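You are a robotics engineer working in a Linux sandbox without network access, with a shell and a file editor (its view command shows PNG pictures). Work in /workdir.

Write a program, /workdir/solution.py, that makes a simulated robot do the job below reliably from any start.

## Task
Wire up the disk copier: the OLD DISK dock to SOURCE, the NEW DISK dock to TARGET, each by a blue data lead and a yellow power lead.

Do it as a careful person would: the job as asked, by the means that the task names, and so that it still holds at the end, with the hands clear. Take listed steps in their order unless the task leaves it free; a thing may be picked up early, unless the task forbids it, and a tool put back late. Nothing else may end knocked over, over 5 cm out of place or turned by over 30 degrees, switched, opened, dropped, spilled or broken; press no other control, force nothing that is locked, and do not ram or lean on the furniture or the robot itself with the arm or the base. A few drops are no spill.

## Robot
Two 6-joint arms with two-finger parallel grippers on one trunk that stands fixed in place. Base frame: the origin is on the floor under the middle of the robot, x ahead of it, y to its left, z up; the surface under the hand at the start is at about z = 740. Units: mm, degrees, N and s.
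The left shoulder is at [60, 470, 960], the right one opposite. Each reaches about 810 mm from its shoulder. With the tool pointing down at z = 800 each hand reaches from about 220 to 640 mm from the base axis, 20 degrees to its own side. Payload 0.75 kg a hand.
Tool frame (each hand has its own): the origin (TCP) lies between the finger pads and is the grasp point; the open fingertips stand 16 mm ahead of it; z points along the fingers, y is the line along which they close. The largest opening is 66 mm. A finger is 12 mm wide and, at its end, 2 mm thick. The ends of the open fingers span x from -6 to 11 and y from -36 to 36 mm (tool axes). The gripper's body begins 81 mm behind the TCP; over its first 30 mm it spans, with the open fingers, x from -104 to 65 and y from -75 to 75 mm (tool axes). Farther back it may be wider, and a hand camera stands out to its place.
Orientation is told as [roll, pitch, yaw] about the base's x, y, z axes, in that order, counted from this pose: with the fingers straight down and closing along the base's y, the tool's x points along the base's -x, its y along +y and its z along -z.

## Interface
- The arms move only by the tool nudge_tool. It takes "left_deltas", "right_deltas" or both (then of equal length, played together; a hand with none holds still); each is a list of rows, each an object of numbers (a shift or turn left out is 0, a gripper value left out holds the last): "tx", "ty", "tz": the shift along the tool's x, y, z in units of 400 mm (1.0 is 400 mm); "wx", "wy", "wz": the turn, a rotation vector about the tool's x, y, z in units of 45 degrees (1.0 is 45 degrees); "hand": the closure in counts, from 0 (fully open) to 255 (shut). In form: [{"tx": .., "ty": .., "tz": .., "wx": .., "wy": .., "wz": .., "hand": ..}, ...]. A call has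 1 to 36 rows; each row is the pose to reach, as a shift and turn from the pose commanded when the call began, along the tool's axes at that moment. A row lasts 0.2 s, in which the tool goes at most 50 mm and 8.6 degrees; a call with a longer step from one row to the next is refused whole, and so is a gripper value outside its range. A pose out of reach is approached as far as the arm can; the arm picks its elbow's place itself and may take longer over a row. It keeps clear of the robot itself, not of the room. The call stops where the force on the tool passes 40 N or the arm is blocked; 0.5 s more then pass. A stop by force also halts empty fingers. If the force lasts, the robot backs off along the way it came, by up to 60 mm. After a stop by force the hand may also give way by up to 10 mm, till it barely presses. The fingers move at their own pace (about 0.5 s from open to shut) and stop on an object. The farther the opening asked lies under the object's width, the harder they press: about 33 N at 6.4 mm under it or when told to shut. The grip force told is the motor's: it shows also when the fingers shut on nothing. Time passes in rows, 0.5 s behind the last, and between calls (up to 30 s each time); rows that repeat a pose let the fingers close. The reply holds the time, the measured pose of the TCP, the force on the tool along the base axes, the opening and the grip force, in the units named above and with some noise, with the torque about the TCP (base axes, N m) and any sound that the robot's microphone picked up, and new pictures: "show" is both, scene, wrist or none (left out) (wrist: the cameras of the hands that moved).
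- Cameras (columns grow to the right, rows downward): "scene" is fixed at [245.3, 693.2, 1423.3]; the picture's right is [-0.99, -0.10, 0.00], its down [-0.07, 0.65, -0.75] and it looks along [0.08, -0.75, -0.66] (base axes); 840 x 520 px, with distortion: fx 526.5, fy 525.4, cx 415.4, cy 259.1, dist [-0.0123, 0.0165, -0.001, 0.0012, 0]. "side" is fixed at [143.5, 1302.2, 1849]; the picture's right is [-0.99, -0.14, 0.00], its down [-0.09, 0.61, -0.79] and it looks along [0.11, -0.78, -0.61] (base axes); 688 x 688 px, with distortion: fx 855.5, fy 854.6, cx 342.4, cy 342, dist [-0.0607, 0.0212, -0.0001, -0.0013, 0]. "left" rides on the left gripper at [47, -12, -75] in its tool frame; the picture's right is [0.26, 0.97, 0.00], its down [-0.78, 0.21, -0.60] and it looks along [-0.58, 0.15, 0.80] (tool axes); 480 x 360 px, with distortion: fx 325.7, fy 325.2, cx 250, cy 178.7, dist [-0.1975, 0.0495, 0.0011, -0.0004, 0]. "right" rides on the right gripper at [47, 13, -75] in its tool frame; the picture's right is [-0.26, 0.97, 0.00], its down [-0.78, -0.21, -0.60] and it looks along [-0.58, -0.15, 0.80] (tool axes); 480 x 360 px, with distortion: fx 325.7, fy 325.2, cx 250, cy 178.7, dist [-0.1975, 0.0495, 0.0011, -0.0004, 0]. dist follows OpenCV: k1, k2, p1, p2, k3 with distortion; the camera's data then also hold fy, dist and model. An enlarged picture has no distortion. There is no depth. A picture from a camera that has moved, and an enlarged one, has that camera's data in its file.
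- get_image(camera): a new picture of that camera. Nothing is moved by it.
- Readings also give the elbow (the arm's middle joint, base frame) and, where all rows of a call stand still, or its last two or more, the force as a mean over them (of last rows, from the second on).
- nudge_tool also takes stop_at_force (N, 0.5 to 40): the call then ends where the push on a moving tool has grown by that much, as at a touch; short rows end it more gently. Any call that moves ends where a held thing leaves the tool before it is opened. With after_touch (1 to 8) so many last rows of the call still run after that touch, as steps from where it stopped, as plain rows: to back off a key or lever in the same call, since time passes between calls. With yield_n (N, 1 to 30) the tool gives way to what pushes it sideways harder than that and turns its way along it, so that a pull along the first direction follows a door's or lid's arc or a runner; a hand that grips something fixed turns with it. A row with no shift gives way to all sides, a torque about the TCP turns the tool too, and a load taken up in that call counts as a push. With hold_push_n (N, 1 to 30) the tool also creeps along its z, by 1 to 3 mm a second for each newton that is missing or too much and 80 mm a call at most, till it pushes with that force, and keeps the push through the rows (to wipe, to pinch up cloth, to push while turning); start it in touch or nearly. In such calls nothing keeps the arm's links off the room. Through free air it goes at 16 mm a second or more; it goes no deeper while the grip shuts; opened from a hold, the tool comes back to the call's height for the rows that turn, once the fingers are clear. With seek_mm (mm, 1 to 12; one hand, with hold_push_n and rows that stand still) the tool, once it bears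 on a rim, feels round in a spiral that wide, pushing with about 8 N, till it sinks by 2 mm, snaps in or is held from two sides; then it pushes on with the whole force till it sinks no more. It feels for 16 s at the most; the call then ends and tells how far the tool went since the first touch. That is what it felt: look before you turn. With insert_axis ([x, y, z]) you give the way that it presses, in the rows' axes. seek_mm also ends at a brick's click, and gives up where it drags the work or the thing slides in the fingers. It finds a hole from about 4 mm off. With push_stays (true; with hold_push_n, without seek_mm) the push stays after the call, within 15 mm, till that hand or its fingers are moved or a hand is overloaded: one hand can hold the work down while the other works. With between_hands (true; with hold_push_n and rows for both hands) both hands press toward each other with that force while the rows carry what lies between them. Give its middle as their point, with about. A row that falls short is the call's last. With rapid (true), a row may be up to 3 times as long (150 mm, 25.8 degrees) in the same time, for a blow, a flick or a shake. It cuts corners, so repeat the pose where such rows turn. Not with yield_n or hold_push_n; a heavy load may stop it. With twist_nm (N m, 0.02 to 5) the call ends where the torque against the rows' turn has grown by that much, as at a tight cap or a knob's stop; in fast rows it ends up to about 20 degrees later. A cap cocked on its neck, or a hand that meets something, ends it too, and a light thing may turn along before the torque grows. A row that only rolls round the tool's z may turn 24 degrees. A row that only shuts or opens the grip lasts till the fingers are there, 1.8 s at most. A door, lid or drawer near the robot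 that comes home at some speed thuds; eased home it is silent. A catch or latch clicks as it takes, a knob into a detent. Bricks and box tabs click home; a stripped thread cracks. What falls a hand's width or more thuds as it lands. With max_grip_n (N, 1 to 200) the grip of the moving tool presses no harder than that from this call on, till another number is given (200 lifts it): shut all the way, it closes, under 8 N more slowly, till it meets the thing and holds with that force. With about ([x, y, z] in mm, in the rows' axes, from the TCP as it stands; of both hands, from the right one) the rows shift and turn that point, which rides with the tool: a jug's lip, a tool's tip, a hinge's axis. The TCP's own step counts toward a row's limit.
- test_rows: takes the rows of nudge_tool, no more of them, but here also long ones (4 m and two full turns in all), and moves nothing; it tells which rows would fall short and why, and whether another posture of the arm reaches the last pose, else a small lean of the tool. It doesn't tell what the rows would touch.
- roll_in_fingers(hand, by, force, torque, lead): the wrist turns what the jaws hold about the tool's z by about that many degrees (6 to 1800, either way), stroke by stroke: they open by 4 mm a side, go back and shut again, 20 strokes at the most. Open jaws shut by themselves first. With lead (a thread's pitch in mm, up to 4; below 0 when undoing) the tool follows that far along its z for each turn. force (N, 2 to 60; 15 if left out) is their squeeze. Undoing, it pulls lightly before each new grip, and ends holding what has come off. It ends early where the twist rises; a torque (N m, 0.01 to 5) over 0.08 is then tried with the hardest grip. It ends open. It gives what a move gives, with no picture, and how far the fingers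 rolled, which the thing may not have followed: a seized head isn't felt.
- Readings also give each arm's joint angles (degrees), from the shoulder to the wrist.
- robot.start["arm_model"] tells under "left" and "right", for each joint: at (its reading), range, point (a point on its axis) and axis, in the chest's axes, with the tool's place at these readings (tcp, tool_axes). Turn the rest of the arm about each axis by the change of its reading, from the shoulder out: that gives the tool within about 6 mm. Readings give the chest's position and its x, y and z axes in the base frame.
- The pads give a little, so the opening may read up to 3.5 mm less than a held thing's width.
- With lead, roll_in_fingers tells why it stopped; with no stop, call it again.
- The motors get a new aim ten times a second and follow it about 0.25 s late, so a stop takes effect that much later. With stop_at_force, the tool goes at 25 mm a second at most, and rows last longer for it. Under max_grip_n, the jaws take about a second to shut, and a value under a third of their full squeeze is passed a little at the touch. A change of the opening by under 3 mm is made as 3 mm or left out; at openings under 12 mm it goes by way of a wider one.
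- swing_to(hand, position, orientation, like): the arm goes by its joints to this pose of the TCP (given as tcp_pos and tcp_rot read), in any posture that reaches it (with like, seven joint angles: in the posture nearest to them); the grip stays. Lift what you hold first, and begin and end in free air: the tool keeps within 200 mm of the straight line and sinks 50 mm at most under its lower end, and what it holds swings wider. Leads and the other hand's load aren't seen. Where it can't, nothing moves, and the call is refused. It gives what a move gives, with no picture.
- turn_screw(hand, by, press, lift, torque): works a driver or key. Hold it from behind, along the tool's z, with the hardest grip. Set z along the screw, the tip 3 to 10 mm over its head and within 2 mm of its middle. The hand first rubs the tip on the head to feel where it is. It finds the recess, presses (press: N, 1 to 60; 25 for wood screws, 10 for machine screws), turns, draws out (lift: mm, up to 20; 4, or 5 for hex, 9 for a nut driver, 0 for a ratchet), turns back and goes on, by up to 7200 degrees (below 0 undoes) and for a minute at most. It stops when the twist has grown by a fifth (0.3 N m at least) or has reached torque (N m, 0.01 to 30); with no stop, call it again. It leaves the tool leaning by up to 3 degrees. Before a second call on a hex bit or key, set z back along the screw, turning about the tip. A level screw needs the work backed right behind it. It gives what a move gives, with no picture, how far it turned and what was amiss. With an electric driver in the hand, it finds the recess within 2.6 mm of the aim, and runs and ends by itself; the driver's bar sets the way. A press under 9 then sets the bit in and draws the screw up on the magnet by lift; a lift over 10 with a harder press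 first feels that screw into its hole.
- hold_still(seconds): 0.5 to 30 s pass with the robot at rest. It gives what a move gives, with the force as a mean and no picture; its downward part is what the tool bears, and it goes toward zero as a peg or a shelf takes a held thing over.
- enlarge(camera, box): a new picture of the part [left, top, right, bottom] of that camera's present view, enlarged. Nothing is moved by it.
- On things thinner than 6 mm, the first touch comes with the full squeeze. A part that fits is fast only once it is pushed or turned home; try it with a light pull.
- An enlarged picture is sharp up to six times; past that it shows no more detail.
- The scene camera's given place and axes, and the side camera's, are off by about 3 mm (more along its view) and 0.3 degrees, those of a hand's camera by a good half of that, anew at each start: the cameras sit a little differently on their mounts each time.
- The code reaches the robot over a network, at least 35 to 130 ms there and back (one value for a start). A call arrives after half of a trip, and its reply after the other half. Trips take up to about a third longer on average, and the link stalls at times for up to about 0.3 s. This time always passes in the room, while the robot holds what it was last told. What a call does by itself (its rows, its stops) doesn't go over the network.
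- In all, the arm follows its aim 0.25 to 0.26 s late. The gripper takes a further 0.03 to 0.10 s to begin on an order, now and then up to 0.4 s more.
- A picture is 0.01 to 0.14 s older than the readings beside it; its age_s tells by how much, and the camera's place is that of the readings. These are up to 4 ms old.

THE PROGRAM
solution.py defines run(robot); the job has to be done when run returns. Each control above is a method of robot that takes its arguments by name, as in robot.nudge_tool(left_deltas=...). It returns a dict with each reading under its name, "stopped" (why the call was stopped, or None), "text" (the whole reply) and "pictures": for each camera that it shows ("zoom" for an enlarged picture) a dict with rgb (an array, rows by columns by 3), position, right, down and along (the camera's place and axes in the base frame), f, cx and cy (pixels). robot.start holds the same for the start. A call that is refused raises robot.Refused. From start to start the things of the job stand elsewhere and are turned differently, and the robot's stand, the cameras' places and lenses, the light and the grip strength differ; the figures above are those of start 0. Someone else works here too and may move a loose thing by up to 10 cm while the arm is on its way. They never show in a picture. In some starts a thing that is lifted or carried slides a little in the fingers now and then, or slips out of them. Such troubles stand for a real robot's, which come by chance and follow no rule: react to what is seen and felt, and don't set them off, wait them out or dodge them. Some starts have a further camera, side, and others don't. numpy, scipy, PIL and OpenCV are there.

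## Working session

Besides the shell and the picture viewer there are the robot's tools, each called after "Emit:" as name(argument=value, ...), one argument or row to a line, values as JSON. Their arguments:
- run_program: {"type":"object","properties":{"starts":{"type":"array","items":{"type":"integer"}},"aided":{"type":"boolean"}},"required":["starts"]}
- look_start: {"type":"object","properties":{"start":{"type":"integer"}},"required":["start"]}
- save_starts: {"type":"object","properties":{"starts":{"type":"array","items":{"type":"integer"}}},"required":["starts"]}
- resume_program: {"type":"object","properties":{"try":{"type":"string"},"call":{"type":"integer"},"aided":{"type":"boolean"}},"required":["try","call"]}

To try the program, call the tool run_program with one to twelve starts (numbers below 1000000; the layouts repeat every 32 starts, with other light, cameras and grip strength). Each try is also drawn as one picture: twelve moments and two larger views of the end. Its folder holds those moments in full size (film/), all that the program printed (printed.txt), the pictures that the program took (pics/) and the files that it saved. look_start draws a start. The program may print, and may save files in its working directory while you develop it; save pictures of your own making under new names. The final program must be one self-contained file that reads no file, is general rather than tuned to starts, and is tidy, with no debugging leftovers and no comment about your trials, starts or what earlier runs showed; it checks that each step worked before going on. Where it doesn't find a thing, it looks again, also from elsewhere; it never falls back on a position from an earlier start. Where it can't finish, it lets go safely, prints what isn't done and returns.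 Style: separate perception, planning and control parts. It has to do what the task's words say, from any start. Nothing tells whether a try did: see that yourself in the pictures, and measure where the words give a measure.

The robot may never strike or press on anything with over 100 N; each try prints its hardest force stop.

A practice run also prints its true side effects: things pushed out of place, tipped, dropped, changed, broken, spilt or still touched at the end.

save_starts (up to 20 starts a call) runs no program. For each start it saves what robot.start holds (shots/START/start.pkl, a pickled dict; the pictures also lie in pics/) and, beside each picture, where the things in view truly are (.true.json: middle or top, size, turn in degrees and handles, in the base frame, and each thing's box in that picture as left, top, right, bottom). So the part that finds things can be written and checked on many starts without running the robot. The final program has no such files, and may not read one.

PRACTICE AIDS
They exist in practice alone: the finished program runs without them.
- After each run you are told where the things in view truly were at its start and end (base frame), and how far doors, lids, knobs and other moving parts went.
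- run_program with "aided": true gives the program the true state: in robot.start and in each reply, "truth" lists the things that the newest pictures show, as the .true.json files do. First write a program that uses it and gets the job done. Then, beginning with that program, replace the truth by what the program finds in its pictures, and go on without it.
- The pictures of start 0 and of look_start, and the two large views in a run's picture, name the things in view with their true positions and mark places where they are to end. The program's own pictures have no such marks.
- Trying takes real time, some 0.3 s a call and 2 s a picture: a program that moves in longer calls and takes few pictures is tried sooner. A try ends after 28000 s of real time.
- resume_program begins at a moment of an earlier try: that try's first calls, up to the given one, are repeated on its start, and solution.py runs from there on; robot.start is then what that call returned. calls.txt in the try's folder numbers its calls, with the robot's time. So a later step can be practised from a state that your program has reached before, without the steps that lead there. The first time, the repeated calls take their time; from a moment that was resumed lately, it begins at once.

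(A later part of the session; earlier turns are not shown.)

```bash
cd /workdir && cat src/c_vision.py src/d_world.py
```

```text
# ======================================================================================
# Perception: pictures and the printed faces
# ======================================================================================

class View:
    """One picture of a hand's camera, with its lens and the arm's readings at that moment."""

    _rays = {}

    def __init__(self, picture, side, joints, read_tool, mount):
        self.rgb = picture["rgb"]
        self.grey = self.rgb.astype(np.float32).mean(axis=2)
        self.height, self.width = self.grey.shape
        self.K = np.array([[picture["f"], 0, picture["cx"]], [0, picture.get("fy", picture["f"]), picture["cy"]],
                           [0, 0, 1.0]])
        self.dist = np.array(picture.get("dist", np.zeros(5)), float)
        self.side, self.joints, self.read_tool, self.mount = side, joints, read_tool, mount

    def pixels(self, points):
        """The pixels of points given in the camera's axes."""
        k1, k2, p1, p2, _ = self.dist
        depth = np.maximum(points[..., 2], 1e-3)
        x, y = points[..., 0] / depth, points[..., 1] / depth
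        r = np.minimum(x * x + y * y, 2.0)
        gain = 1 + k1 * r + k2 * r * r
        u = x * gain + 2 * p1 * x * y + p2 * (r + 2 * x * x)
        v = y * gain + p1 * (r + 2 * y * y) + 2 * p2 * x * y
        return np.stack([self.K[0, 0] * u + self.K[0, 2], self.K[1, 1] * v + self.K[1, 2]], axis=-1)

    def rays(self):
        """Each pixel's line of sight in the camera's axes, at depth 1."""
        key = (self.K.tobytes(), self.dist.tobytes(), self.grey.shape)
        if key not in View._rays:
            if len(View._rays) > 8:
                View._rays.clear()
            grid = np.stack(np.meshgrid(np.arange(self.width), np.arange(self.height)), -1).astype(np.float32)
            flat = cv2.undistortPointsIter(grid.reshape(-1, 1, 2), self.K, self.dist, None, None, (1, 12, 0))
            View._rays[key] = np.dstack([flat.reshape(grid.shape), np.ones(self.grey.shape, np.float32)])
        return View._rays[key]

    def sample(self, image, pixels, outside=np.nan):
        pixels = np.clip(pixels, -50, 5000).astype(np.float32)
        return cv2.remap(image, pixels[..., 0], pixels[..., 1], cv2.INTER_LINEAR, borderValue=(outside,) * 4)


def band_passed(image, fine, coarse):
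    """The image's detail between two scales, with its contrast evened out."""
    known = np.isfinite(image)
    image = np.where(known, image, image[known].mean() if known.any() else 0).astype(np.float32)
    band = cv2.GaussianBlur(image, (0, 0), fine) - cv2.GaussianBlur(image, (0, 0), coarse)
    return band / np.sqrt(cv2.GaussianBlur(band * band, (0, 0), 6) + 25)


def search_face(view, camera, face):
    """Likely poses of an upright face in the camera's axes, best first, with no foreknowledge of its place."""
    small = cv2.resize(face.picture, None, fx=1 / face.SCALE, fy=1 / face.SCALE, interpolation=cv2.INTER_AREA)
    template = band_passed(small, 1.2, 4)
    left, top = -330, 140
    u, v = np.meshgrid(np.arange(left, -left) + 0.5, np.arange(top, -40, -1) - 0.5)
    grid = np.dstack([u, v, np.zeros_like(u)])
    found = []
    for ahead, roll in itertools.product(np.arange(400, 640, 12), (-5, 0, 5)):
        plane = camera.inverse() @ Pose(FACE_AXES @ turn(EZ * roll * DEG), [ahead, camera.p[1], TABLE_Z])
        flat = band_passed(view.sample(view.grey, view.pixels(plane(grid))), 1, 4)
        _, score, _, (i, j) = cv2.minMaxLoc(cv2.matchTemplate(flat, template, cv2.TM_CCORR))
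        found.append((score, Pose(plane.R, plane([left + i + face.half_width, top - j - face.TOP, 0]))))
    return [pose for _, pose in sorted(found, key=lambda item: -item[0])[:3]]


def drawn_face(view, face, pose):
    """The face as this camera would see it (NaN elsewhere), each pixel's u and v, and the pixels per mm."""
    plane = view.rays() @ np.linalg.inv(np.c_[pose.R[:, :2], pose.p]).T.astype(np.float32)
    uv = plane[..., :2] / np.maximum(plane[..., 2:], 1e-7)
    seen = (np.abs(uv[..., 0]) < face.half_width) & (uv[..., 1] > face.BOTTOM) & (uv[..., 1] < face.TOP)
    if seen.sum() < 400:
        return None
    middle = pose([*uv[seen].mean(axis=0), 0])
    scale = view.K[0, 0] / np.linalg.norm(middle)
    slant = np.sqrt(max(0.05, 1 - (pose.R[:, 1] @ unit(middle)) ** 2))
    blur = 0.75 * face.SCALE / scale
    soft = cv2.GaussianBlur(face.picture, (0, 0), blur, sigmaY=blur / slant)
    image = view.sample(soft, (uv * [1, -1] + [face.half_width, face.TOP]) * face.SCALE - 0.5)
    image[~seen] = np.nan
    return image, uv, scale


def match_tile(grey, tile, slopes, x, y, reach):
    """The shift of a drawn tile in the picture, and the square root of its weight; None if it isn't there."""
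    half = len(tile) // 2
    x0, y0 = max(0, x - half - reach), max(0, y - half - reach)
    scores = cv2.matchTemplate(grey[y0:y + half + reach, x0:x + half + reach], tile, cv2.TM_CCOEFF_NORMED)
    dy, dx = np.indices(scores.shape) + np.array([y0 - y + half, x0 - x + half])[:, None, None]
    best = np.argmax(scores - 0.02 * np.hypot(dx, dy) / reach)
    if scores.flat[best] < 0.6:
        return None
    shift = np.array([dx.flat[best], dy.flat[best]], float)
    A = np.c_[slopes.reshape(-1, 2), tile.ravel(), np.ones(tile.size)].astype(float)
    normal = A.T @ A
    solver = np.linalg.inv(normal + np.diag([1, 1, 0, 0]) * 0.01 * (normal[0, 0] + normal[1, 1])) @ A.T
    for _ in range(3):
        patch = cv2.getRectSubPix(grey, tile.shape, (x - 0.5 + shift[0], y - 0.5 + shift[1])).ravel()
        fit = solver @ patch
        if fit[2] < 0.04:
            return None
        shift -= np.clip(fit[:2] / fit[2], -1, 1)
    likeness = np.corrcoef(patch, tile.ravel())[0, 1]
    if not likeness > 0.75:
        return None
    strengths, ways = np.linalg.eigh(normal[:2, :2])
    strengths = strengths / strengths[1]
    strengths[strengths < 0.08] = 0
    return shift, (ways * np.sqrt(strengths)).T * min(1.0, np.sqrt(0.05 / (1.001 - likeness ** 2)))


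@dataclass
class FaceMatches:
    """Points of a face, the pixels where they are seen, and the square roots of their weights."""
    points: np.ndarray
    pixels: np.ndarray
    weights: np.ndarray
    scale: float

    def errors(self, view, pose):
        return np.einsum("nij,nj->ni", self.weights, view.pixels(pose(self.points)) - self.pixels)


def match_face(view, face, pose, reach):
    """Finds small tiles of the face's print within reach pixels of where the pose puts them."""
    drawn = drawn_face(view, face, pose)
    if drawn is None:
        return None
    image, uv, scale = drawn
    half = int(np.clip(5 * scale, 7, 30))
    slopes = np.dstack(np.gradient(image)[::-1])
    rows, columns = np.nonzero(np.isfinite(image))
    found = []
    for y in range(max(half, rows.min()), min(view.height - half, rows.max()), half):
        for x in range(max(half, columns.min()), min(view.width - half, columns.max()), half):
            box = np.s_[y - half:y + half, x - half:x + half]
            if not np.isfinite(slopes[box]).all() or image[box].std() < 10:
                continue
            match = match_tile(view.grey, image[box], slopes[box], x, y, reach)
            if match is not None:
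                row, column = ndimage.center_of_mass((slopes[box] ** 2).sum(axis=2))
                row, column = round(row) + y - half, round(column) + x - half
                found.append(([*uv[row, column], 0], match[0] + [column, row], match[1]))
    return FaceMatches(*map(np.array, zip(*found)), scale) if len(found) >= 6 else None


def robust_step(errors, pose, tolerance):
    """The normal equations for a twist of the pose, with far-off rows of errors(pose) weighted down."""
    error = errors(pose)
    steps = np.array([1e-2] * 3 + [1e-4] * 3)
    slope = np.stack([(errors(pose.moved(twist)) - error) / step for twist, step in zip(np.diag(steps), steps)], -1)
    weight = 1 / (1 + (error ** 2).sum(axis=1) / tolerance ** 2) ** 2
    weighted = (slope * weight[:, None, None]).reshape(-1, 6)
    return weighted.T @ slope.reshape(-1, 6), -weighted.T @ error.ravel()


def fit_pose(errors, pose, prior, prior_information, noise, tolerances):
    """The pose that makes errors(pose) small and stays near a prior pose, and what the errors alone say of it."""
    for tolerance in tolerances:
        information, pull = robust_step(errors, pose, tolerance)
        information, pull = information / noise ** 2, pull / noise ** 2
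        step = np.linalg.solve(information + prior_information, pull + prior_information @ pose.twist_to(prior))
        pose, pull = pose.moved(step), pull - information @ step
    return pose, information, pull


@dataclass
class FaceFix:
    """A face's measured pose in the camera's axes, as normal equations about that pose."""
    pose: Pose
    information: np.ndarray
    pull: np.ndarray
    tiles: int


def track_face(view, face, prior, covariance, reaches):
    """Fits the face's print to the picture, beginning at a prior pose; None if too little of it is found."""
    pose, prior_information = prior, np.linalg.inv(covariance)
    for reach in reaches:
        matches = match_face(view, face, pose, reach)
        if matches is None:
            return None
        tolerance = max(0.8, 0.35 * matches.scale)
        pose, information, pull = fit_pose(lambda p: matches.errors(view, p), pose, prior, prior_information,
                                           0.6 * tolerance, np.geomspace(max(reach, tolerance), tolerance, 6))
    good = np.linalg.norm(matches.errors(view, pose), axis=1) < 0.7 * tolerance
    if good.sum() < 10 or good.mean() < 0.6:
        return None
    return FaceFix(pose, information, pull, int(good.sum()))


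# ======================================================================================
# Perception: where the hands and the boxes truly are
# ======================================================================================

class World:
    """A Kalman filter over the errors of both arms' readings and the boxes' places, fed by the printed faces.

    An arm's error is the sum of fixed offsets (of its joints, its tool and its stand) and of a local
    part that is forgotten as the arm moves on.
    """

    ARM_SPREAD = np.r_[[1.5 * DEG] * 6, [2.5] * 3, [1.0 * DEG] * 3, 1, 1, 2, [0.2 * DEG] * 3,
                       [0.3] * 3, [0.12 * DEG] * 3]
    BOX_SPREAD = np.array([80, 80, 3 * DEG])
    LOCAL_RANGE = 0.6
    MIDDLE = np.array([450.0, 0.0, 790.0])

    def __init__(self, kinematics):
        self.kinematics = kinematics
        size = len(self.ARM_SPREAD)
        self.part = {side: np.arange(size) + i * size for i, side in enumerate(kinematics)}
        self.part.update({name: np.arange(3) + 2 * size + 3 * i for i, name in enumerate(FACES)})
        self.state = np.zeros(2 * size + 3 * len(FACES))
        self.covariance = np.diag(np.r_[self.ARM_SPREAD, self.ARM_SPREAD, np.tile(self.BOX_SPREAD, len(FACES))] ** 2)
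        self.last_joints = {side: model.zero for side, model in kinematics.items()}
        self.found, self.doubted = set(), set(FACES)

    def _kept(self, side, joints):
        """How much of the local error found at the last picture still holds at these joint angles."""
        change = (joints - self.last_joints[side]) * [1.5, 1.5, 1.5, 0.4, 1, 0.4]
        return np.exp(-0.5 * np.sum(change ** 2) / self.LOCAL_RANGE ** 2)

    def _basis(self, side, joints):
        tool, jacobian = self.kinematics[side].forward(joints)
        return np.hstack([jacobian, np.kron(np.eye(2), tool.R), carried_twist(self.MIDDLE, tool.p),
                          np.eye(6) * self._kept(side, joints)])

    def error(self, side, joints):
        """The twist from the tool's read pose to its true one."""
        return self._basis(side, joints) @ self.state[self.part[side]]

    def tool(self, view):
        return view.read_tool.moved(self.error(view.side, view.joints))

    def camera(self, view):
        return self.tool(view) @ view.mount

    def shot(self, view):
        return view, self.camera(view)

    def face(self, name):
        x, y, yaw = self.state[self.part[name]]
        return Pose(turn(EZ * yaw) @ FACE_AXES, [x, y, TABLE_Z])

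    @property
    def front(self):
        """How far ahead the nearest face stands."""
        return min(self.face(name).p[0] for name in self.found)

    def socket(self, label, kind):
        """The mouth of a socket, with x pointing into it and z up."""
        name = face_with(label)
        return self.face(name) @ Pose(FACE_AXES.T, [FACES[name].sockets[label, kind], SOCKET_HEIGHT, 0])

    def seat(self, label, kind):
        """The pose of a plug that is home in a socket."""
        return self.socket(label, kind) @ PLUGS[kind].seat

    def forget_doubted(self):
        """Drops what is known of the boxes that weren't seen where they should be, so that they are sought anew."""
        for name in self.doubted:
            part = self.part[name]
            self.covariance[part, :] = self.covariance[:, part] = 0
            self.covariance[part, part] = self.BOX_SPREAD ** 2
            self.found.discard(name)

    def _advance(self, view):
        kept, local = self._kept(view.side, view.joints), self.part[view.side][-6:]
        self.state[local] *= kept
        self.covariance[local, :] *= kept
        self.covariance[:, local] *= kept
        self.covariance[local, local] += (1.01 - kept ** 2) * self.ARM_SPREAD[-6:] ** 2
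        self.last_joints[view.side] = view.joints

    def _predict(self, view, name):
        """A face's pose in the camera's axes, and how a change of the state would twist it."""
        camera, face = self.camera(view), self.face(name)
        slope = np.zeros((6, len(self.state)))
        slope[:, self.part[view.side]] = -carried_twist(self.tool(view).p, face.p) @ self._basis(view.side, view.joints)
        slope[[0, 1, 5], self.part[name]] = 1
        return camera.inverse() @ face, np.kron(np.eye(2), camera.R.T) @ slope

    def _absorb(self, view, name, fix):
        prior = self.state.copy()
        for _ in range(3):
            pose, slope = self._predict(view, name)
            across = self.covariance @ slope.T
            gain = across @ np.linalg.inv(fix.information @ slope @ across + np.eye(6))
            miss = pose.twist_to(fix.pose) + slope @ (self.state - prior)
            self.state = prior + gain @ (fix.information @ miss + fix.pull)
        covariance = self.covariance - gain @ fix.information @ across.T
        self.covariance = (covariance + covariance.T) / 2

    def _search(self, view, name):
        loose = np.diag(np.r_[[30.0] * 3, [6 * DEG] * 3] ** 2)
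        fixes = [track_face(view, FACES[name], guess, loose, (7, 4, 2))
                 for guess in search_face(view, self.camera(view), FACES[name])]
        return max(filter(None, fixes), key=lambda fix: fix.tiles, default=None)

    def discover(self, view, names):
        """Looks for the best matching of these faces (the two docks differ by their labels); returns its name."""
        self._advance(view)
        fixes = [(name, self._search(view, name)) for name in names]
        fixes = [(name, fix) for name, fix in fixes if fix is not None and fix.tiles >= 30]
        if not fixes:
            return None
        name, fix = max(fixes, key=lambda item: item[1].tiles)
        face = self.camera(view) @ fix.pose
        if abs(face.p[2] - TABLE_Z) > 45 or face.R[2, 1] < np.cos(14 * DEG):
            return None
        if name not in self.found:
            self.state[self.part[name][:2]] = face.p[:2]
            self.found.add(name)
            self.doubted.discard(name)
        self._absorb(view, name, fix)
        return name

    def observe(self, view):
        """Corrects the estimate by every known face in the picture; returns the tiles found on each."""
        self._advance(view)
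        tiles = {}
        for name in sorted(self.found, key=lambda name: np.linalg.norm(self.face(name).p - self.tool(view).p)):
            pose, slope = self._predict(view, name)
            covariance = 2 * slope @ self.covariance @ slope.T + np.diag([1e-2] * 3 + [1e-7] * 3)
            if pose.p @ pose.R[:, 2] > -0.3 * np.linalg.norm(pose.p):
                continue
            spread = np.sqrt(np.trace(covariance[:3, :3])) * view.K[0, 0] / np.linalg.norm(pose.p)
            reach = int(np.clip(1.5 * spread + 2, 3, 14))
            fix = track_face(view, FACES[name], pose, covariance, (reach, 3, 2) if reach > 5 else (reach, 2))
            if fix is not None:
                self._absorb(view, name, fix)
                tiles[name] = fix.tiles
        return tiles
```

```bash
cd /workdir && cat src/e_plugs.py src/f_table.py
```

```text
# ======================================================================================
# Perception: plugs and fingertips
# ======================================================================================

LEAST_TINT = 0.2
GOOD_SHARE = 0.82


def tint(rgb, kind):
    """How strongly pixels have the colour of this kind of lead: about 0 on the table, and 0.5 on the lead."""
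    r, g, b = np.moveaxis(rgb.astype(np.float32), -1, 0)
    if kind == "data":
        return (b - r) / (b + r + 20)
    return (np.minimum(r, g) - b) / (np.minimum(r, g) + b + 25) - 0.1


def plug_outline(view, shape, pose, spacing):
    """Points of the plug on its silhouette, with their pixels and outward normals."""
    parts = [shape.body(), shape.boot(), shape.cord_stub()]
    pixels = [view.pixels(pose(part)) for part in parts]
    hulls = [cv2.convexHull(p.astype(np.float32), returnPoints=False).ravel() for p in pixels]
    found = []
    for k in (0, 1):
        others = [pixels[i][hulls[i]].astype(np.float32) for i in range(3) if i != k]
        corners, solid = pixels[k][hulls[k]], parts[k][hulls[k]]
        sides = np.roll(corners, -1, axis=0) - corners
        lengths = np.linalg.norm(sides, axis=1)
        ends = np.cumsum(lengths)
        for distance in np.arange(0, ends[-1], spacing):
            i = np.searchsorted(ends, distance, side="right")
            point = solid[i] + (solid[(i + 1) % len(solid)] - solid[i]) * (1 - (ends[i] - distance) / lengths[i])
            pixel = view.pixels(pose(point))
            if all(cv2.pointPolygonTest(other, tuple(pixel), True) < -spacing / 3 for other in others):
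                normal = np.array([sides[i, 1], -sides[i, 0]]) / lengths[i]
                found.append((point, pixel, normal * np.sign(normal @ (pixel - corners.mean(axis=0)))))
    return [np.array(column) for column in zip(*found)]


@dataclass
class EdgeMatches:
    """Silhouette points of a thing, the pixels of the edges found for them, and the edges' normals per mm."""
    points: np.ndarray
    pixels: np.ndarray
    normals: np.ndarray
    sought: int

    def errors(self, view, pose):
        return ((view.pixels(pose(self.points)) - self.pixels) * self.normals).sum(axis=1, keepdims=True)


def match_edges(view, kind, shape, pose, reach, hidden=None):
    """Finds where the plug's colour ends, within reach mm of the silhouette that the pose gives."""
    scale = view.K[0, 0] / np.linalg.norm(pose.p)
    points, pixels, normals = plug_outline(view, shape, pose, 0.8 * scale)
    usable = (pixels > 5).all(axis=1) & (pixels < [view.width - 6, view.height - 6]).all(axis=1)
    if hidden is not None:
        usable &= ~hidden(pose(points))
    other_kind = next(other for other in PLUGS if other != kind)
    beside = view.sample(view.rgb, pixels[:, None] + np.array([[-0.7], [0], [0.7]]) * scale * normals[:, None], 0)
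    usable &= tint(beside, other_kind).max(axis=1) < 1.5 * LEAST_TINT
    if usable.sum() < 12:
        return None
    points, pixels, normals = points[usable], pixels[usable], normals[usable]
    blur = int(np.clip(0.8 * scale, 4, 7))
    steps = np.arange(-int(2 * reach * scale) - blur - 2, int(2 * reach * scale) + blur + 3) / 2
    colours = view.sample(view.rgb.astype(np.float32), pixels[:, None] + steps[None, :, None] * normals[:, None], 0.0)
    inside = tint(colours, kind) > LEAST_TINT
    found = []
    for i in range(len(points)):
        edges = [k for k in np.nonzero(inside[i, :-1] & ~inside[i, 1:])[0]
                 if blur <= k < len(steps) - blur - 1 and inside[i, k - 2:k].all() and not inside[i, k + 1:k + 4].any()]
        if edges:
            k = min(edges, key=lambda k: abs(steps[k]))
            profile = colours[i, k - blur:k + blur + 2]
            profile = profile - profile.mean(axis=1, keepdims=True)
            contrast = profile[0] - profile[-1]
            share = np.clip((profile - profile[-1]) @ contrast / (contrast @ contrast + 1e-6), 0, 1)
            edge = pixels[i] + normals[i] * (steps[k - blur] + share.sum() / 2 - 0.25)
            found.append((points[i], edge, normals[i] / scale))
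    return EdgeMatches(*map(np.array, zip(*found)), len(points)) if len(found) >= 12 else None


def track_plug(shots, kind, prior, covariance, reaches, hidden=None):
    """Fits a plug's silhouette in shots (views with their cameras' poses); also tells the share of it that fits."""
    pose, prior_information, tolerance = prior, np.linalg.inv(covariance), 0.1 + 0.15 * len(shots)
    shots = [(view, camera.inverse()) for view, camera in shots]

    def errors(trial):
        return np.vstack([match.errors(view, to_camera @ trial) for match, (view, to_camera) in zip(matches, shots)])

    for reach in reaches:
        matches = [match_edges(view, kind, PLUGS[kind], to_camera @ pose, reach, hidden) for view, to_camera in shots]
        if None in matches:
            return prior, 0.0
        pose, _, _ = fit_pose(errors, pose, prior, prior_information, 1.5 * tolerance,
                              np.geomspace(max(reach, tolerance), max(reach / 4, tolerance), 4))
    return pose, (np.abs(errors(pose)) < 1.5 * tolerance).sum() / sum(match.sought for match in matches)


def spread(frame, shifts, degrees):
    """The covariance of a twist that has these spreads along and about the axes of a frame."""
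    axes = np.kron(np.eye(2), frame.R)
    return axes @ np.diag(np.r_[shifts, np.radians(degrees)] ** 2) @ axes.T


def best_fit(shots, kind, guesses, shifts, degrees, reaches, hidden=None, enough=GOOD_SHARE):
    """Tries guesses of a plug's pose until one fits well; gives the best fit and its share."""
    best = None, -1.0
    for guess in guesses:
        pose, share = track_plug(shots, kind, guess, spread(guess, shifts, degrees), reaches, hidden)
        if share > best[1] + 0.02:
            best = pose, share
        if share > enough:
            break
    return best


def locate_loose_plug(shot, plug):
    """A loose plug's true pose from one near picture; None unless it lies about as expected."""
    pose, share = best_fit([shot], plug.kind, [plug.pose], [5, 5, 2], [2.5, 2.5, 8], (7, 4, 2, 1.2, 0.7))
    return pose if share > GOOD_SHARE and np.linalg.norm(turn_vector(plug.pose.R.T @ pose.R)[:2]) < 8 * DEG else None


def search_loose_plug(shots, plug, eye):
    """A loose plug's true pose from two near pictures, however it is rolled, tilted or hung up; None if it is gone."""
    sight = (eye - plug.pose.p) / (eye - plug.pose.p)[2]
    rolls = (0, 30, -30) if plug.kind == "power" else (0, 30, -30, 60, -60, 90)
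    guesses = [plug.pose.shifted(sight * lift) @ Pose(turn(EY * pitch * DEG) @ turn(EX * roll * DEG))
               for lift, pitch in ((2, 0), (8, 20), (8, -15), (16, 0), (16, 40), (30, 15)) for roll in rolls]
    pose, share = best_fit(shots, plug.kind, guesses, [8, 8, 8], [10, 10, 10], (8, 6, 4, 2.5, 1.5, 1))
    return pose if share > 0.5 and pose.p[2] > TABLE_Z else None


def locate_held_plug(view, kind, hold):
    """A held plug's pose in the tool's axes; it may have slid or swivelled between the pads."""
    def behind_near_finger(points):
        x, y, _ = (view.mount(points) - hold.p * EY).T
        return (y * np.sign(view.mount.p[1]) > PLUGS[kind].width / 2 - 2) & (x < 14)

    guesses = [hold @ Pose(turn(EY * pitch * DEG), EX * slide)
               for pitch in (0, 12, -12, 25, -25) for slide in (0, -6, 6)]
    pose, share = best_fit([(view, view.mount)], kind, guesses, [2, 0.5, 1.5], [0.8, 4, 0.6], (4, 2, 1, 0.6),
                           behind_near_finger, enough=0.72)
    return pose if share > 0.55 else None


def gap_to_seat(shot, kind, seat):
    """How far a plug stands out from its seat in a socket; None if it isn't there."""
    guesses = [seat @ Pose(p=-EX * out) for out in (0, 4, 8)]
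    pose, share = best_fit([shot], kind, guesses, [4, 0.7, 0.3], [3, 1.5, 3], (3, 1.5, 0.8))
    return -(seat.inverse() @ pose).p[0] if share > 0.45 else None


def first_is_on_top(shot, kind, point, ways):
    """At a crossing of two cords of one colour: whether the shading runs on more evenly along the first."""
    view, to_camera = shot[0], shot[1].inverse()
    scale = view.K[0, 0] / np.linalg.norm(to_camera(point))
    cord = np.uint8(cv2.GaussianBlur(tint(view.rgb, kind), (0, 0), 0.3 * scale) > LEAST_TINT)
    inset = np.minimum(cv2.distanceTransform(cord, cv2.DIST_L2, 5) / scale, PLUGS[kind].cord_radius)
    grey = cv2.GaussianBlur(view.grey, (0, 0), 0.25 * scale)
    along = np.arange(-18, 18.1, 0.5)
    arcs = np.array([offset + slope * along + bend * along ** 2 for offset, slope, bend in
                     itertools.product(np.linspace(-4, 4, 17), np.linspace(-0.3, 0.3, 13), np.linspace(-0.02, 0.02, 9))])

    def pixels(way, across):
        return view.pixels(to_camera(point + along[:, None] * way + across[..., None] * np.cross(EZ, way)))

    roughness = []
    for way in ways:
        spine = arcs[np.argmax(view.sample(inset, pixels(way, arcs), 0.0).sum(axis=1))]
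        strip = view.sample(grey, pixels(way, spine + np.array([[-0.8], [0], [0.8]])), 0.0)[:, np.abs(along) < 9]
        roughness.append(np.abs(np.diff(strip)).sum())
    return roughness[0] < roughness[1]


def match_fingers(view, pose, reach):
    """Finds where the dark fingers end, within reach pixels of the outline that the tool's pose gives."""
    mirror, steps, found, sought = -np.sign(view.mount.p[1]), np.arange(-reach - 3, reach + 3.1, 0.5), [], 0
    grey = cv2.GaussianBlur(view.grey, (0, 0), 0.7)
    for first, last in np.multiply(FINGER_EDGES, [1, mirror, 1]):
        points = np.linspace(first, last, int(np.linalg.norm(last - first)))[1:-1]
        pixels = view.pixels(pose(points))
        normal = mirror * unit(np.diff(view.pixels(pose([first, last])), axis=0)[0])[::-1] * [-1, 1]
        for point, pixel, shades in zip(points, pixels, view.sample(grey, pixels[:, None] + steps[:, None] * normal)):
            sought += 1
            rises = np.where(shades[:-12] < 80, shades[12:] - shades[:-12], 0)
            k = np.argmax(np.log(shades[12:] + 20) - np.log(shades[:-12] + 20))
            if rises[k] > 35:
                share = np.clip((shades[k + 12] - shades[k:k + 13]) / rises[k], 0, 1)
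                found.append((point, pixel + normal * (steps[k] + share.sum() / 2 - 0.25), normal))
    return EdgeMatches(*map(np.array, zip(*found)), sought) if len(found) >= 30 else None


def locate_camera(view):
    """The camera's true pose in the tool's axes, from where the open fingertips show; None if they don't stand out."""
    pose = prior = view.mount.inverse()
    information = np.linalg.inv(spread(Pose(), [2, 2, 3], [0.05] * 3))
    for reach in (14, 8, 3):
        matches = match_fingers(view, pose, reach)
        if matches is None:
            return None
        pose, _, _ = fit_pose(lambda trial: matches.errors(view, trial), pose, prior, information, 1.5,
                              np.geomspace(reach, 1, 5))
    return pose.inverse() if (np.abs(matches.errors(view, pose)) < 1).sum() > 0.7 * matches.sought else None


# ======================================================================================
# Perception: the leads on the table
# ======================================================================================

def room_in_view(view, points):
    """How far points (in the camera's axes) show from the picture's edge and from the open fingers, in radians."""
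    pixels, rays = view.pixels(points), points[..., :2] / np.maximum(points[..., 2:], 1e-3)
    room = np.minimum(pixels, [view.width - 1, view.height - 1] - pixels).min(axis=-1) / view.K[0, 0]
    for sign in (-1, 1):
        corners = view.mount.inverse()(finger_corners(FULL_OPENING, sign))
        hull = cv2.convexHull((corners[:, :2] / corners[:, 2:]).astype(np.float32))[:, 0]
        normals = np.array([unit(side[::-1] * [1, -1]) for side in np.roll(hull, -1, axis=0) - hull])
        room = np.minimum(room, (rays @ normals.T - (hull * normals).sum(axis=1)).max(axis=-1) - 0.025)
    return room * (np.abs(rays).max(axis=-1) < 1.2)


class TableMap:
    """The table seen from one point and drawn from above, one pixel a mm: rows run along x, columns along y."""

    CORNER = np.array([140.0, -520.0])
    SHAPE = (430, 1040)
    LEVEL = TABLE_Z + 4

    def __init__(self, shots):
        self.eye = np.mean([camera.p for _, camera in shots], axis=0)
        grid = np.dstack([*np.indices(self.SHAPE), np.zeros(self.SHAPE)]) + [*self.CORNER, self.LEVEL]
        colours, weights = 0, 0
        for view, camera in shots:
            points = camera.inverse()(grid)
            weight = np.clip(room_in_view(view, points), 0, 0.3) ** 4
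            colours = colours + view.sample(view.rgb.astype(np.float32), view.pixels(points), 0.0) * weight[..., None]
            weights = weights + weight
        self.seen = weights > 1e-10
        self.rgb = (colours / np.maximum(weights, 1e-10)[..., None]).astype(np.float32)

    def cell(self, points):
        """Where points in space show in the map."""
        points = np.asarray(points, float)
        share = (self.eye[2] - self.LEVEL) / (self.eye[2] - points[..., 2:])
        return self.eye[:2] + (points[..., :2] - self.eye[:2]) * share - self.CORNER

    def place(self, cells, height):
        """The points at a height that show in these cells."""
        height = np.broadcast_to(height, np.shape(cells)[:-1])[..., None]
        share = (self.eye[2] - height) / (self.eye[2] - self.LEVEL)
        return np.concatenate([self.eye[:2] + (cells + self.CORNER - self.eye[:2]) * share, height], axis=-1)

    def tinted(self, kind):
        """How much more each cell has the colour of this kind of lead than the ground round it."""
        tints = np.maximum(tint(self.rgb, kind), -0.08) * self.seen
        return cv2.morphologyEx(tints.astype(np.float32), cv2.MORPH_TOPHAT, np.ones((35, 35), np.uint8))


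def value_at(image, cells):
    return ndimage.map_coordinates(image, np.moveaxis(cells, -1, 0), order=1)


@dataclass(eq=False)
class Plug:
    """A plug, the label of the socket that it is in, and the other end of its lead."""
    kind: str
    pose: Pose
    score: float = 1.3
    socket: str = None
    partner: "Plug" = None

    @property
    def heading(self):
        return np.arctan2(self.pose.R[1, 0], self.pose.R[0, 0])

    @property
    def tail(self):
        return self.pose(PLUGS[self.kind].tail)

    @property
    def roll(self):
        """How far it is rolled about its length from lying flat, either way up."""
        return wrapped(2 * np.arctan2(self.pose.R[2, 1], self.pose.R[2, 2])) / 2

    @property
    def on_edge(self):
        return self.kind == "data" and bool(abs(self.roll) > 60 * DEG)


def plug_template(shape, heading):
    """Weighs a plug's body and boot against the ground round them."""
    x, y = np.indices((65, 65)) - 32.0
    along, across = x * np.cos(heading) + y * np.sin(heading), np.abs(y * np.cos(heading) - x * np.sin(heading))
    end, side = shape.length / 2, shape.width / 2
    zones = [(1.0, 0, end - 0.5, 0, side - 0.5), (0.3, -end - 6, 5, 0, 2), (-0.3, end + 6, 3, 0, side),
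             (-0.5, 0, end - 2, side + 6.5, 2.5), (-0.2, -end - 7, 3, 8.5, 2)]
    template = 0
    for weight, middle, half_length, offset, half_width in zones:
        zone = np.clip(half_length + 0.5 - np.abs(along - middle), 0, 1)
        zone = zone * np.clip(half_width + 0.5 - np.abs(across - offset), 0, 1)
        template = template + weight * zone / zone.sum()
    return template.astype(np.float32)


def find_loose_plugs(table, kind, colour, front):
    """The places that look like a plug lying before the boxes, best first."""
    shape, headings = PLUGS[kind], np.arange(0, 360, 5) * DEG
    best, way = np.zeros(table.SHAPE, np.float32), np.zeros(table.SHAPE)
    for heading in headings:
        score = cv2.filter2D(colour, -1, plug_template(shape, heading), borderType=cv2.BORDER_CONSTANT)
        way[score > best] = heading
        best = np.maximum(best, score)
    best[int(front - 5 - table.CORNER[0]):] = 0
    cells, plugs = np.dstack(np.indices(table.SHAPE)), []
    while len(plugs) < 6 and best.max() > 0.95:
        cell = np.unravel_index(np.argmax(best), best.shape)
        pose = Pose(turn(EZ * way[cell]), table.place(np.array(cell), TABLE_Z + shape.height / 2))
        plugs.append(Plug(kind, pose, float(best[cell])))
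        offsets = np.abs((cells - cell) @ pose.R[:2, :2] + [4, 0])
        best[(offsets[..., 0] < shape.length) & (offsets[..., 1] < shape.width * 0.8)] = 0
    return plugs


def follow_cord(table, support, start, ends):
    """The smoothest ways along the colour from one plug's tail to the others': their costs and their cells."""
    step, bends = 4.0, np.radians([-26, -16, -9, -4, 0, 4, 9, 16, 26])
    tails = table.cell([plug.tail for plug in ends])
    cells, headings, costs = table.cell([start.tail]), np.array([start.heading + np.pi]), np.zeros(1)
    trail, arrivals = [(cells, None)], {}
    for count in range(1, int(1.3 * CORD_LENGTH / step)):
        headings = (headings[:, None] + bends).ravel()
        cells = np.repeat(cells, len(bends), axis=0) + step * np.c_[np.cos(headings), np.sin(headings)]
        costs = (costs[:, None] + (bends / (11 * DEG)) ** 2).ravel() + 5 * (1 - value_at(support, cells))
        order = np.argsort(costs)
        states = np.floor(np.c_[cells / 1.5, wrapped(headings) / (7 * DEG)][order]) @ [1e6, 1e2, 1]
        kept = order[np.sort(np.unique(states, return_index=True)[1])[:1500]]
        cells, headings, costs = cells[kept], headings[kept], costs[kept]
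        trail.append((cells, kept // len(bends)))
        for plug, tail in zip(ends, tails):
            length = CORD_LENGTH + 18 * (bool(start.socket) + bool(plug.socket))
            mismatch = (max(0.0, abs(count * step - length) - 20) / 8) ** 2
            total = (costs + mismatch + ((cells - tail) ** 2).sum(axis=1) / 3 ** 2
                     + (wrapped(headings - plug.heading) / (14 * DEG)) ** 2)
            if total.min() < arrivals.get(plug, (np.inf,))[0]:
                arrivals[plug] = total.min(), count, np.argmin(total)
    ways = {}
    for plug, (cost, count, index) in arrivals.items():
        way = []
        for cells, parents in trail[count::-1]:
            way.append(cells[index])
            index = None if parents is None else parents[index]
        ways[plug] = cost, np.array(way[::-1])
    return ways


@dataclass
class Crossing:
    """Two leads, each named by one of its plugs, the point where they cross, and each one's way there."""
    plugs: tuple
    point: np.ndarray
    ways: list


class Layout:
    """All the plugs in a map of the table, paired by their cords, and the points that a finger might meet."""

    UNPAIRED_COST = 200.0

    def __init__(self, table, world, earlier=None):
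        self.table, self.plugs, self.cords, self.doubt = table, [], {}, {}
        self.buried = []
        self.tints = {kind: table.tinted(kind) for kind in PLUGS}
        for kind, own in self.tints.items():
            covered = np.clip((sum(self.tints.values()) - own - 0.06) / 0.16, 0, 1)
            solid = np.minimum(np.clip((own - 0.12) / 0.22, 0, 1) + 0.55 * covered, 1)
            faint = cv2.GaussianBlur(np.clip((own - 0.04) / 0.16, 0, 1) + 0.7 * covered, (0, 0), 1.2)
            plugs = self._seated_plugs(world, kind, solid) + find_loose_plugs(table, kind, solid, world.front)
            self._pair(kind, plugs, np.maximum(np.minimum(faint / 0.85, 1), 0.5 * ~table.seen), earlier)
        self.strays = self._strays(sum(self.tints.values()) > 0.25)

    def _seated_plugs(self, world, kind, colour):
        poses = {label: world.seat(label, kind) for link in LINKS for label in link}
        spine = np.linspace(-10, 6, 9)[:, None] * EX
        colour = ndimage.maximum_filter(colour, 7)
        return [Plug(kind, pose, socket=label) for label, pose in poses.items()
                if value_at(colour, self.table.cell(pose(spine))).mean() > 0.8]

    def _pair(self, kind, plugs, support, earlier):
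        """Picks the two leads that explain the plugs best, and notes by how much they beat the next choice."""
        ways = {}
        for i, start in enumerate(plugs[:-1]):
            for end, way in follow_cord(self.table, support, start, plugs[i + 1:]).items():
                ways[start, end] = way
        choices = []
        for pairs in itertools.chain(*(itertools.combinations(ways, count) for count in range(3))):
            ends = [plug for pair in pairs for plug in pair]
            if len(set(ends)) == len(ends):
                cost = sum(ways[pair][0] + self._surprise(pair, earlier) for pair in pairs)
                cost += sum(self.UNPAIRED_COST * (plug.score - 0.8) for plug in plugs if plug not in ends)
                choices.append((cost, pairs))
        choices.sort(key=lambda choice: choice[0])
        self.doubt[kind] = len(choices) > 1 and choices[1][0] - choices[0][0] < 12
        self.choices = getattr(self, "choices", {}); self.choices[kind] = [round(c[0]) for c in choices[:3]], [(round(ways[p][0]), 4 * len(ways[p][1]) - 4) for p in choices[0][1]]
        for start, end in choices[0][1]:
            start.partner, end.partner = end, start
            self.cords[start] = self._raised(ways[start, end][1], start, end)
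        self.plugs += [plug for plug in plugs if plug.partner or plug.socket or plug.score > 1.1]

    @staticmethod
    def _surprise(pair, earlier):
        """A cost for joining two plugs that lie where they lay before, when they were ends of different leads."""
        if earlier is None:
            return 0.0
        before = [next((old for old in earlier.plugs if old.kind == plug.kind
                        and np.linalg.norm(old.pose.p - plug.pose.p) < 15), None) for plug in pair]
        known = [old for old in before if old is not None and old.partner is not None]
        return 0.0 if len(known) == 2 and known[0].partner is known[1] else 6.0 * len(known)

    def _raised(self, cells, start, end):
        """A cord's points in space: it hangs down from a plug that is in a socket."""
        run, lift = np.linspace(0, CORD_LENGTH, len(cells)), np.zeros(len(cells))
        stretched = start.socket and end.socket and np.linalg.norm(start.tail - end.tail) > 200
        lowest = SOCKET_HEIGHT / 2 - 2 if stretched else 0.0
        for plug, distance in ((start, run), (end, run[::-1])):
            if plug.socket:
                share = np.cos(np.minimum(distance / 170, 1) * np.pi / 2) ** 2
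                lift = np.maximum(lift, lowest + (SOCKET_HEIGHT - 2 - lowest) * share)
        return self.table.place(cells, TABLE_Z + 2 + lift)

    def leads(self, kind):
        """The leads of a kind, from left to right, each as its left and its right plug."""
        pairs = [sorted((plug, plug.partner), key=lambda end: -end.pose.p[1]) for plug in self.cords if plug.kind == kind]
        return sorted(pairs, key=lambda pair: -sum(end.pose.p[1] for end in pair))

    def wired(self):
        """The links and kinds whose two sockets are joined by one lead."""
        return {(link, kind) for link in LINKS for kind in PLUGS for lead in self.leads(kind)
                if {plug.socket for plug in lead} == set(link)}

    def crossings(self):
        """Where two leads cross that are both still unplugged."""
        lines = {plug: np.vstack([np.linspace(plug.pose(EX * 12), plug.tail, 10), cord,
                                  np.linspace(plug.partner.tail, plug.partner.pose(EX * 12), 10)])
                 for plug, cord in self.cords.items() if not plug.socket and not plug.partner.socket}
        for plugs in itertools.combinations(lines, 2):
            first, second = (lines[plug] for plug in plugs)
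            gaps = np.linalg.norm(first[:, None, :2] - second[:, :2], axis=2)
            i, j = np.unravel_index(np.argmin(gaps), gaps.shape)
            if gaps[i, j] < 3.5:
                yield Crossing(plugs, (first[i] + second[j]) / 2,
                               [unit(line[:k + 5][-1] - line[max(k - 4, 0)]) for line, k in ((first, i), (second, j))])

    def first_shows_whole(self, crossing):
        """At a crossing of two colours: whether the first lead is the one that has no gap there."""
        least = []
        for plug, way in zip(crossing.plugs, crossing.ways):
            along, across = np.arange(-9, 10)[:, None, None] * way, np.arange(-3, 4)[:, None] * np.cross(EZ, way)
            least.append(value_at(self.tints[plug.kind], self.table.cell(crossing.point + along + across)).max(axis=1).min())
        return least[0] > least[1]

    def _strays(self, coloured):
        """Coloured points that belong to no known plug or cord."""
        known = np.zeros(self.table.SHAPE, np.uint8)
        lines = [(cord, 13) for cord in self.cords.values()]
        lines += [(plug.pose([PLUGS[plug.kind].tail, EX * 12]), 29) for plug in self.plugs]
        for points, width in lines:
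            cv2.polylines(known, [np.int32(self.table.cell(points)[:, ::-1])], False, 1, width)
        cells = 2.0 * np.argwhere((coloured & (known == 0))[::2, ::2])
        return self.table.place(cells, TABLE_Z + 2)

    def obstacles(self, target, own_cord=True):
        """Balls round all else that lies about: x, y, z, radius, and how firmly each stands in the way."""
        parts = [(self.strays, 2.0, 0.35)]
        for plug, cord in self.cords.items():
            if target in (plug, plug.partner):
                cord = cord[np.linalg.norm(cord - target.tail, axis=1) > 25] if own_cord else cord[:0]
            parts.append((cord, 2.5, 0.35))
        for plug in self.plugs:
            if plug is not target:
                shape, firmness = PLUGS[plug.kind], 3.0 if plug.socket else 1.0
                body = [(x, y * (shape.width / 2 - 5), 0) for x in np.linspace(-10, 10, 5) for y in (-1, 1)]
                parts += [(plug.pose(body), 5.5, firmness), (plug.pose(np.outer([-22, -17, 17, 21], EX)), 4.0, firmness)]
        return np.vstack([np.c_[points, np.tile(rest, (len(points), 1))] for points, *rest in parts])
```

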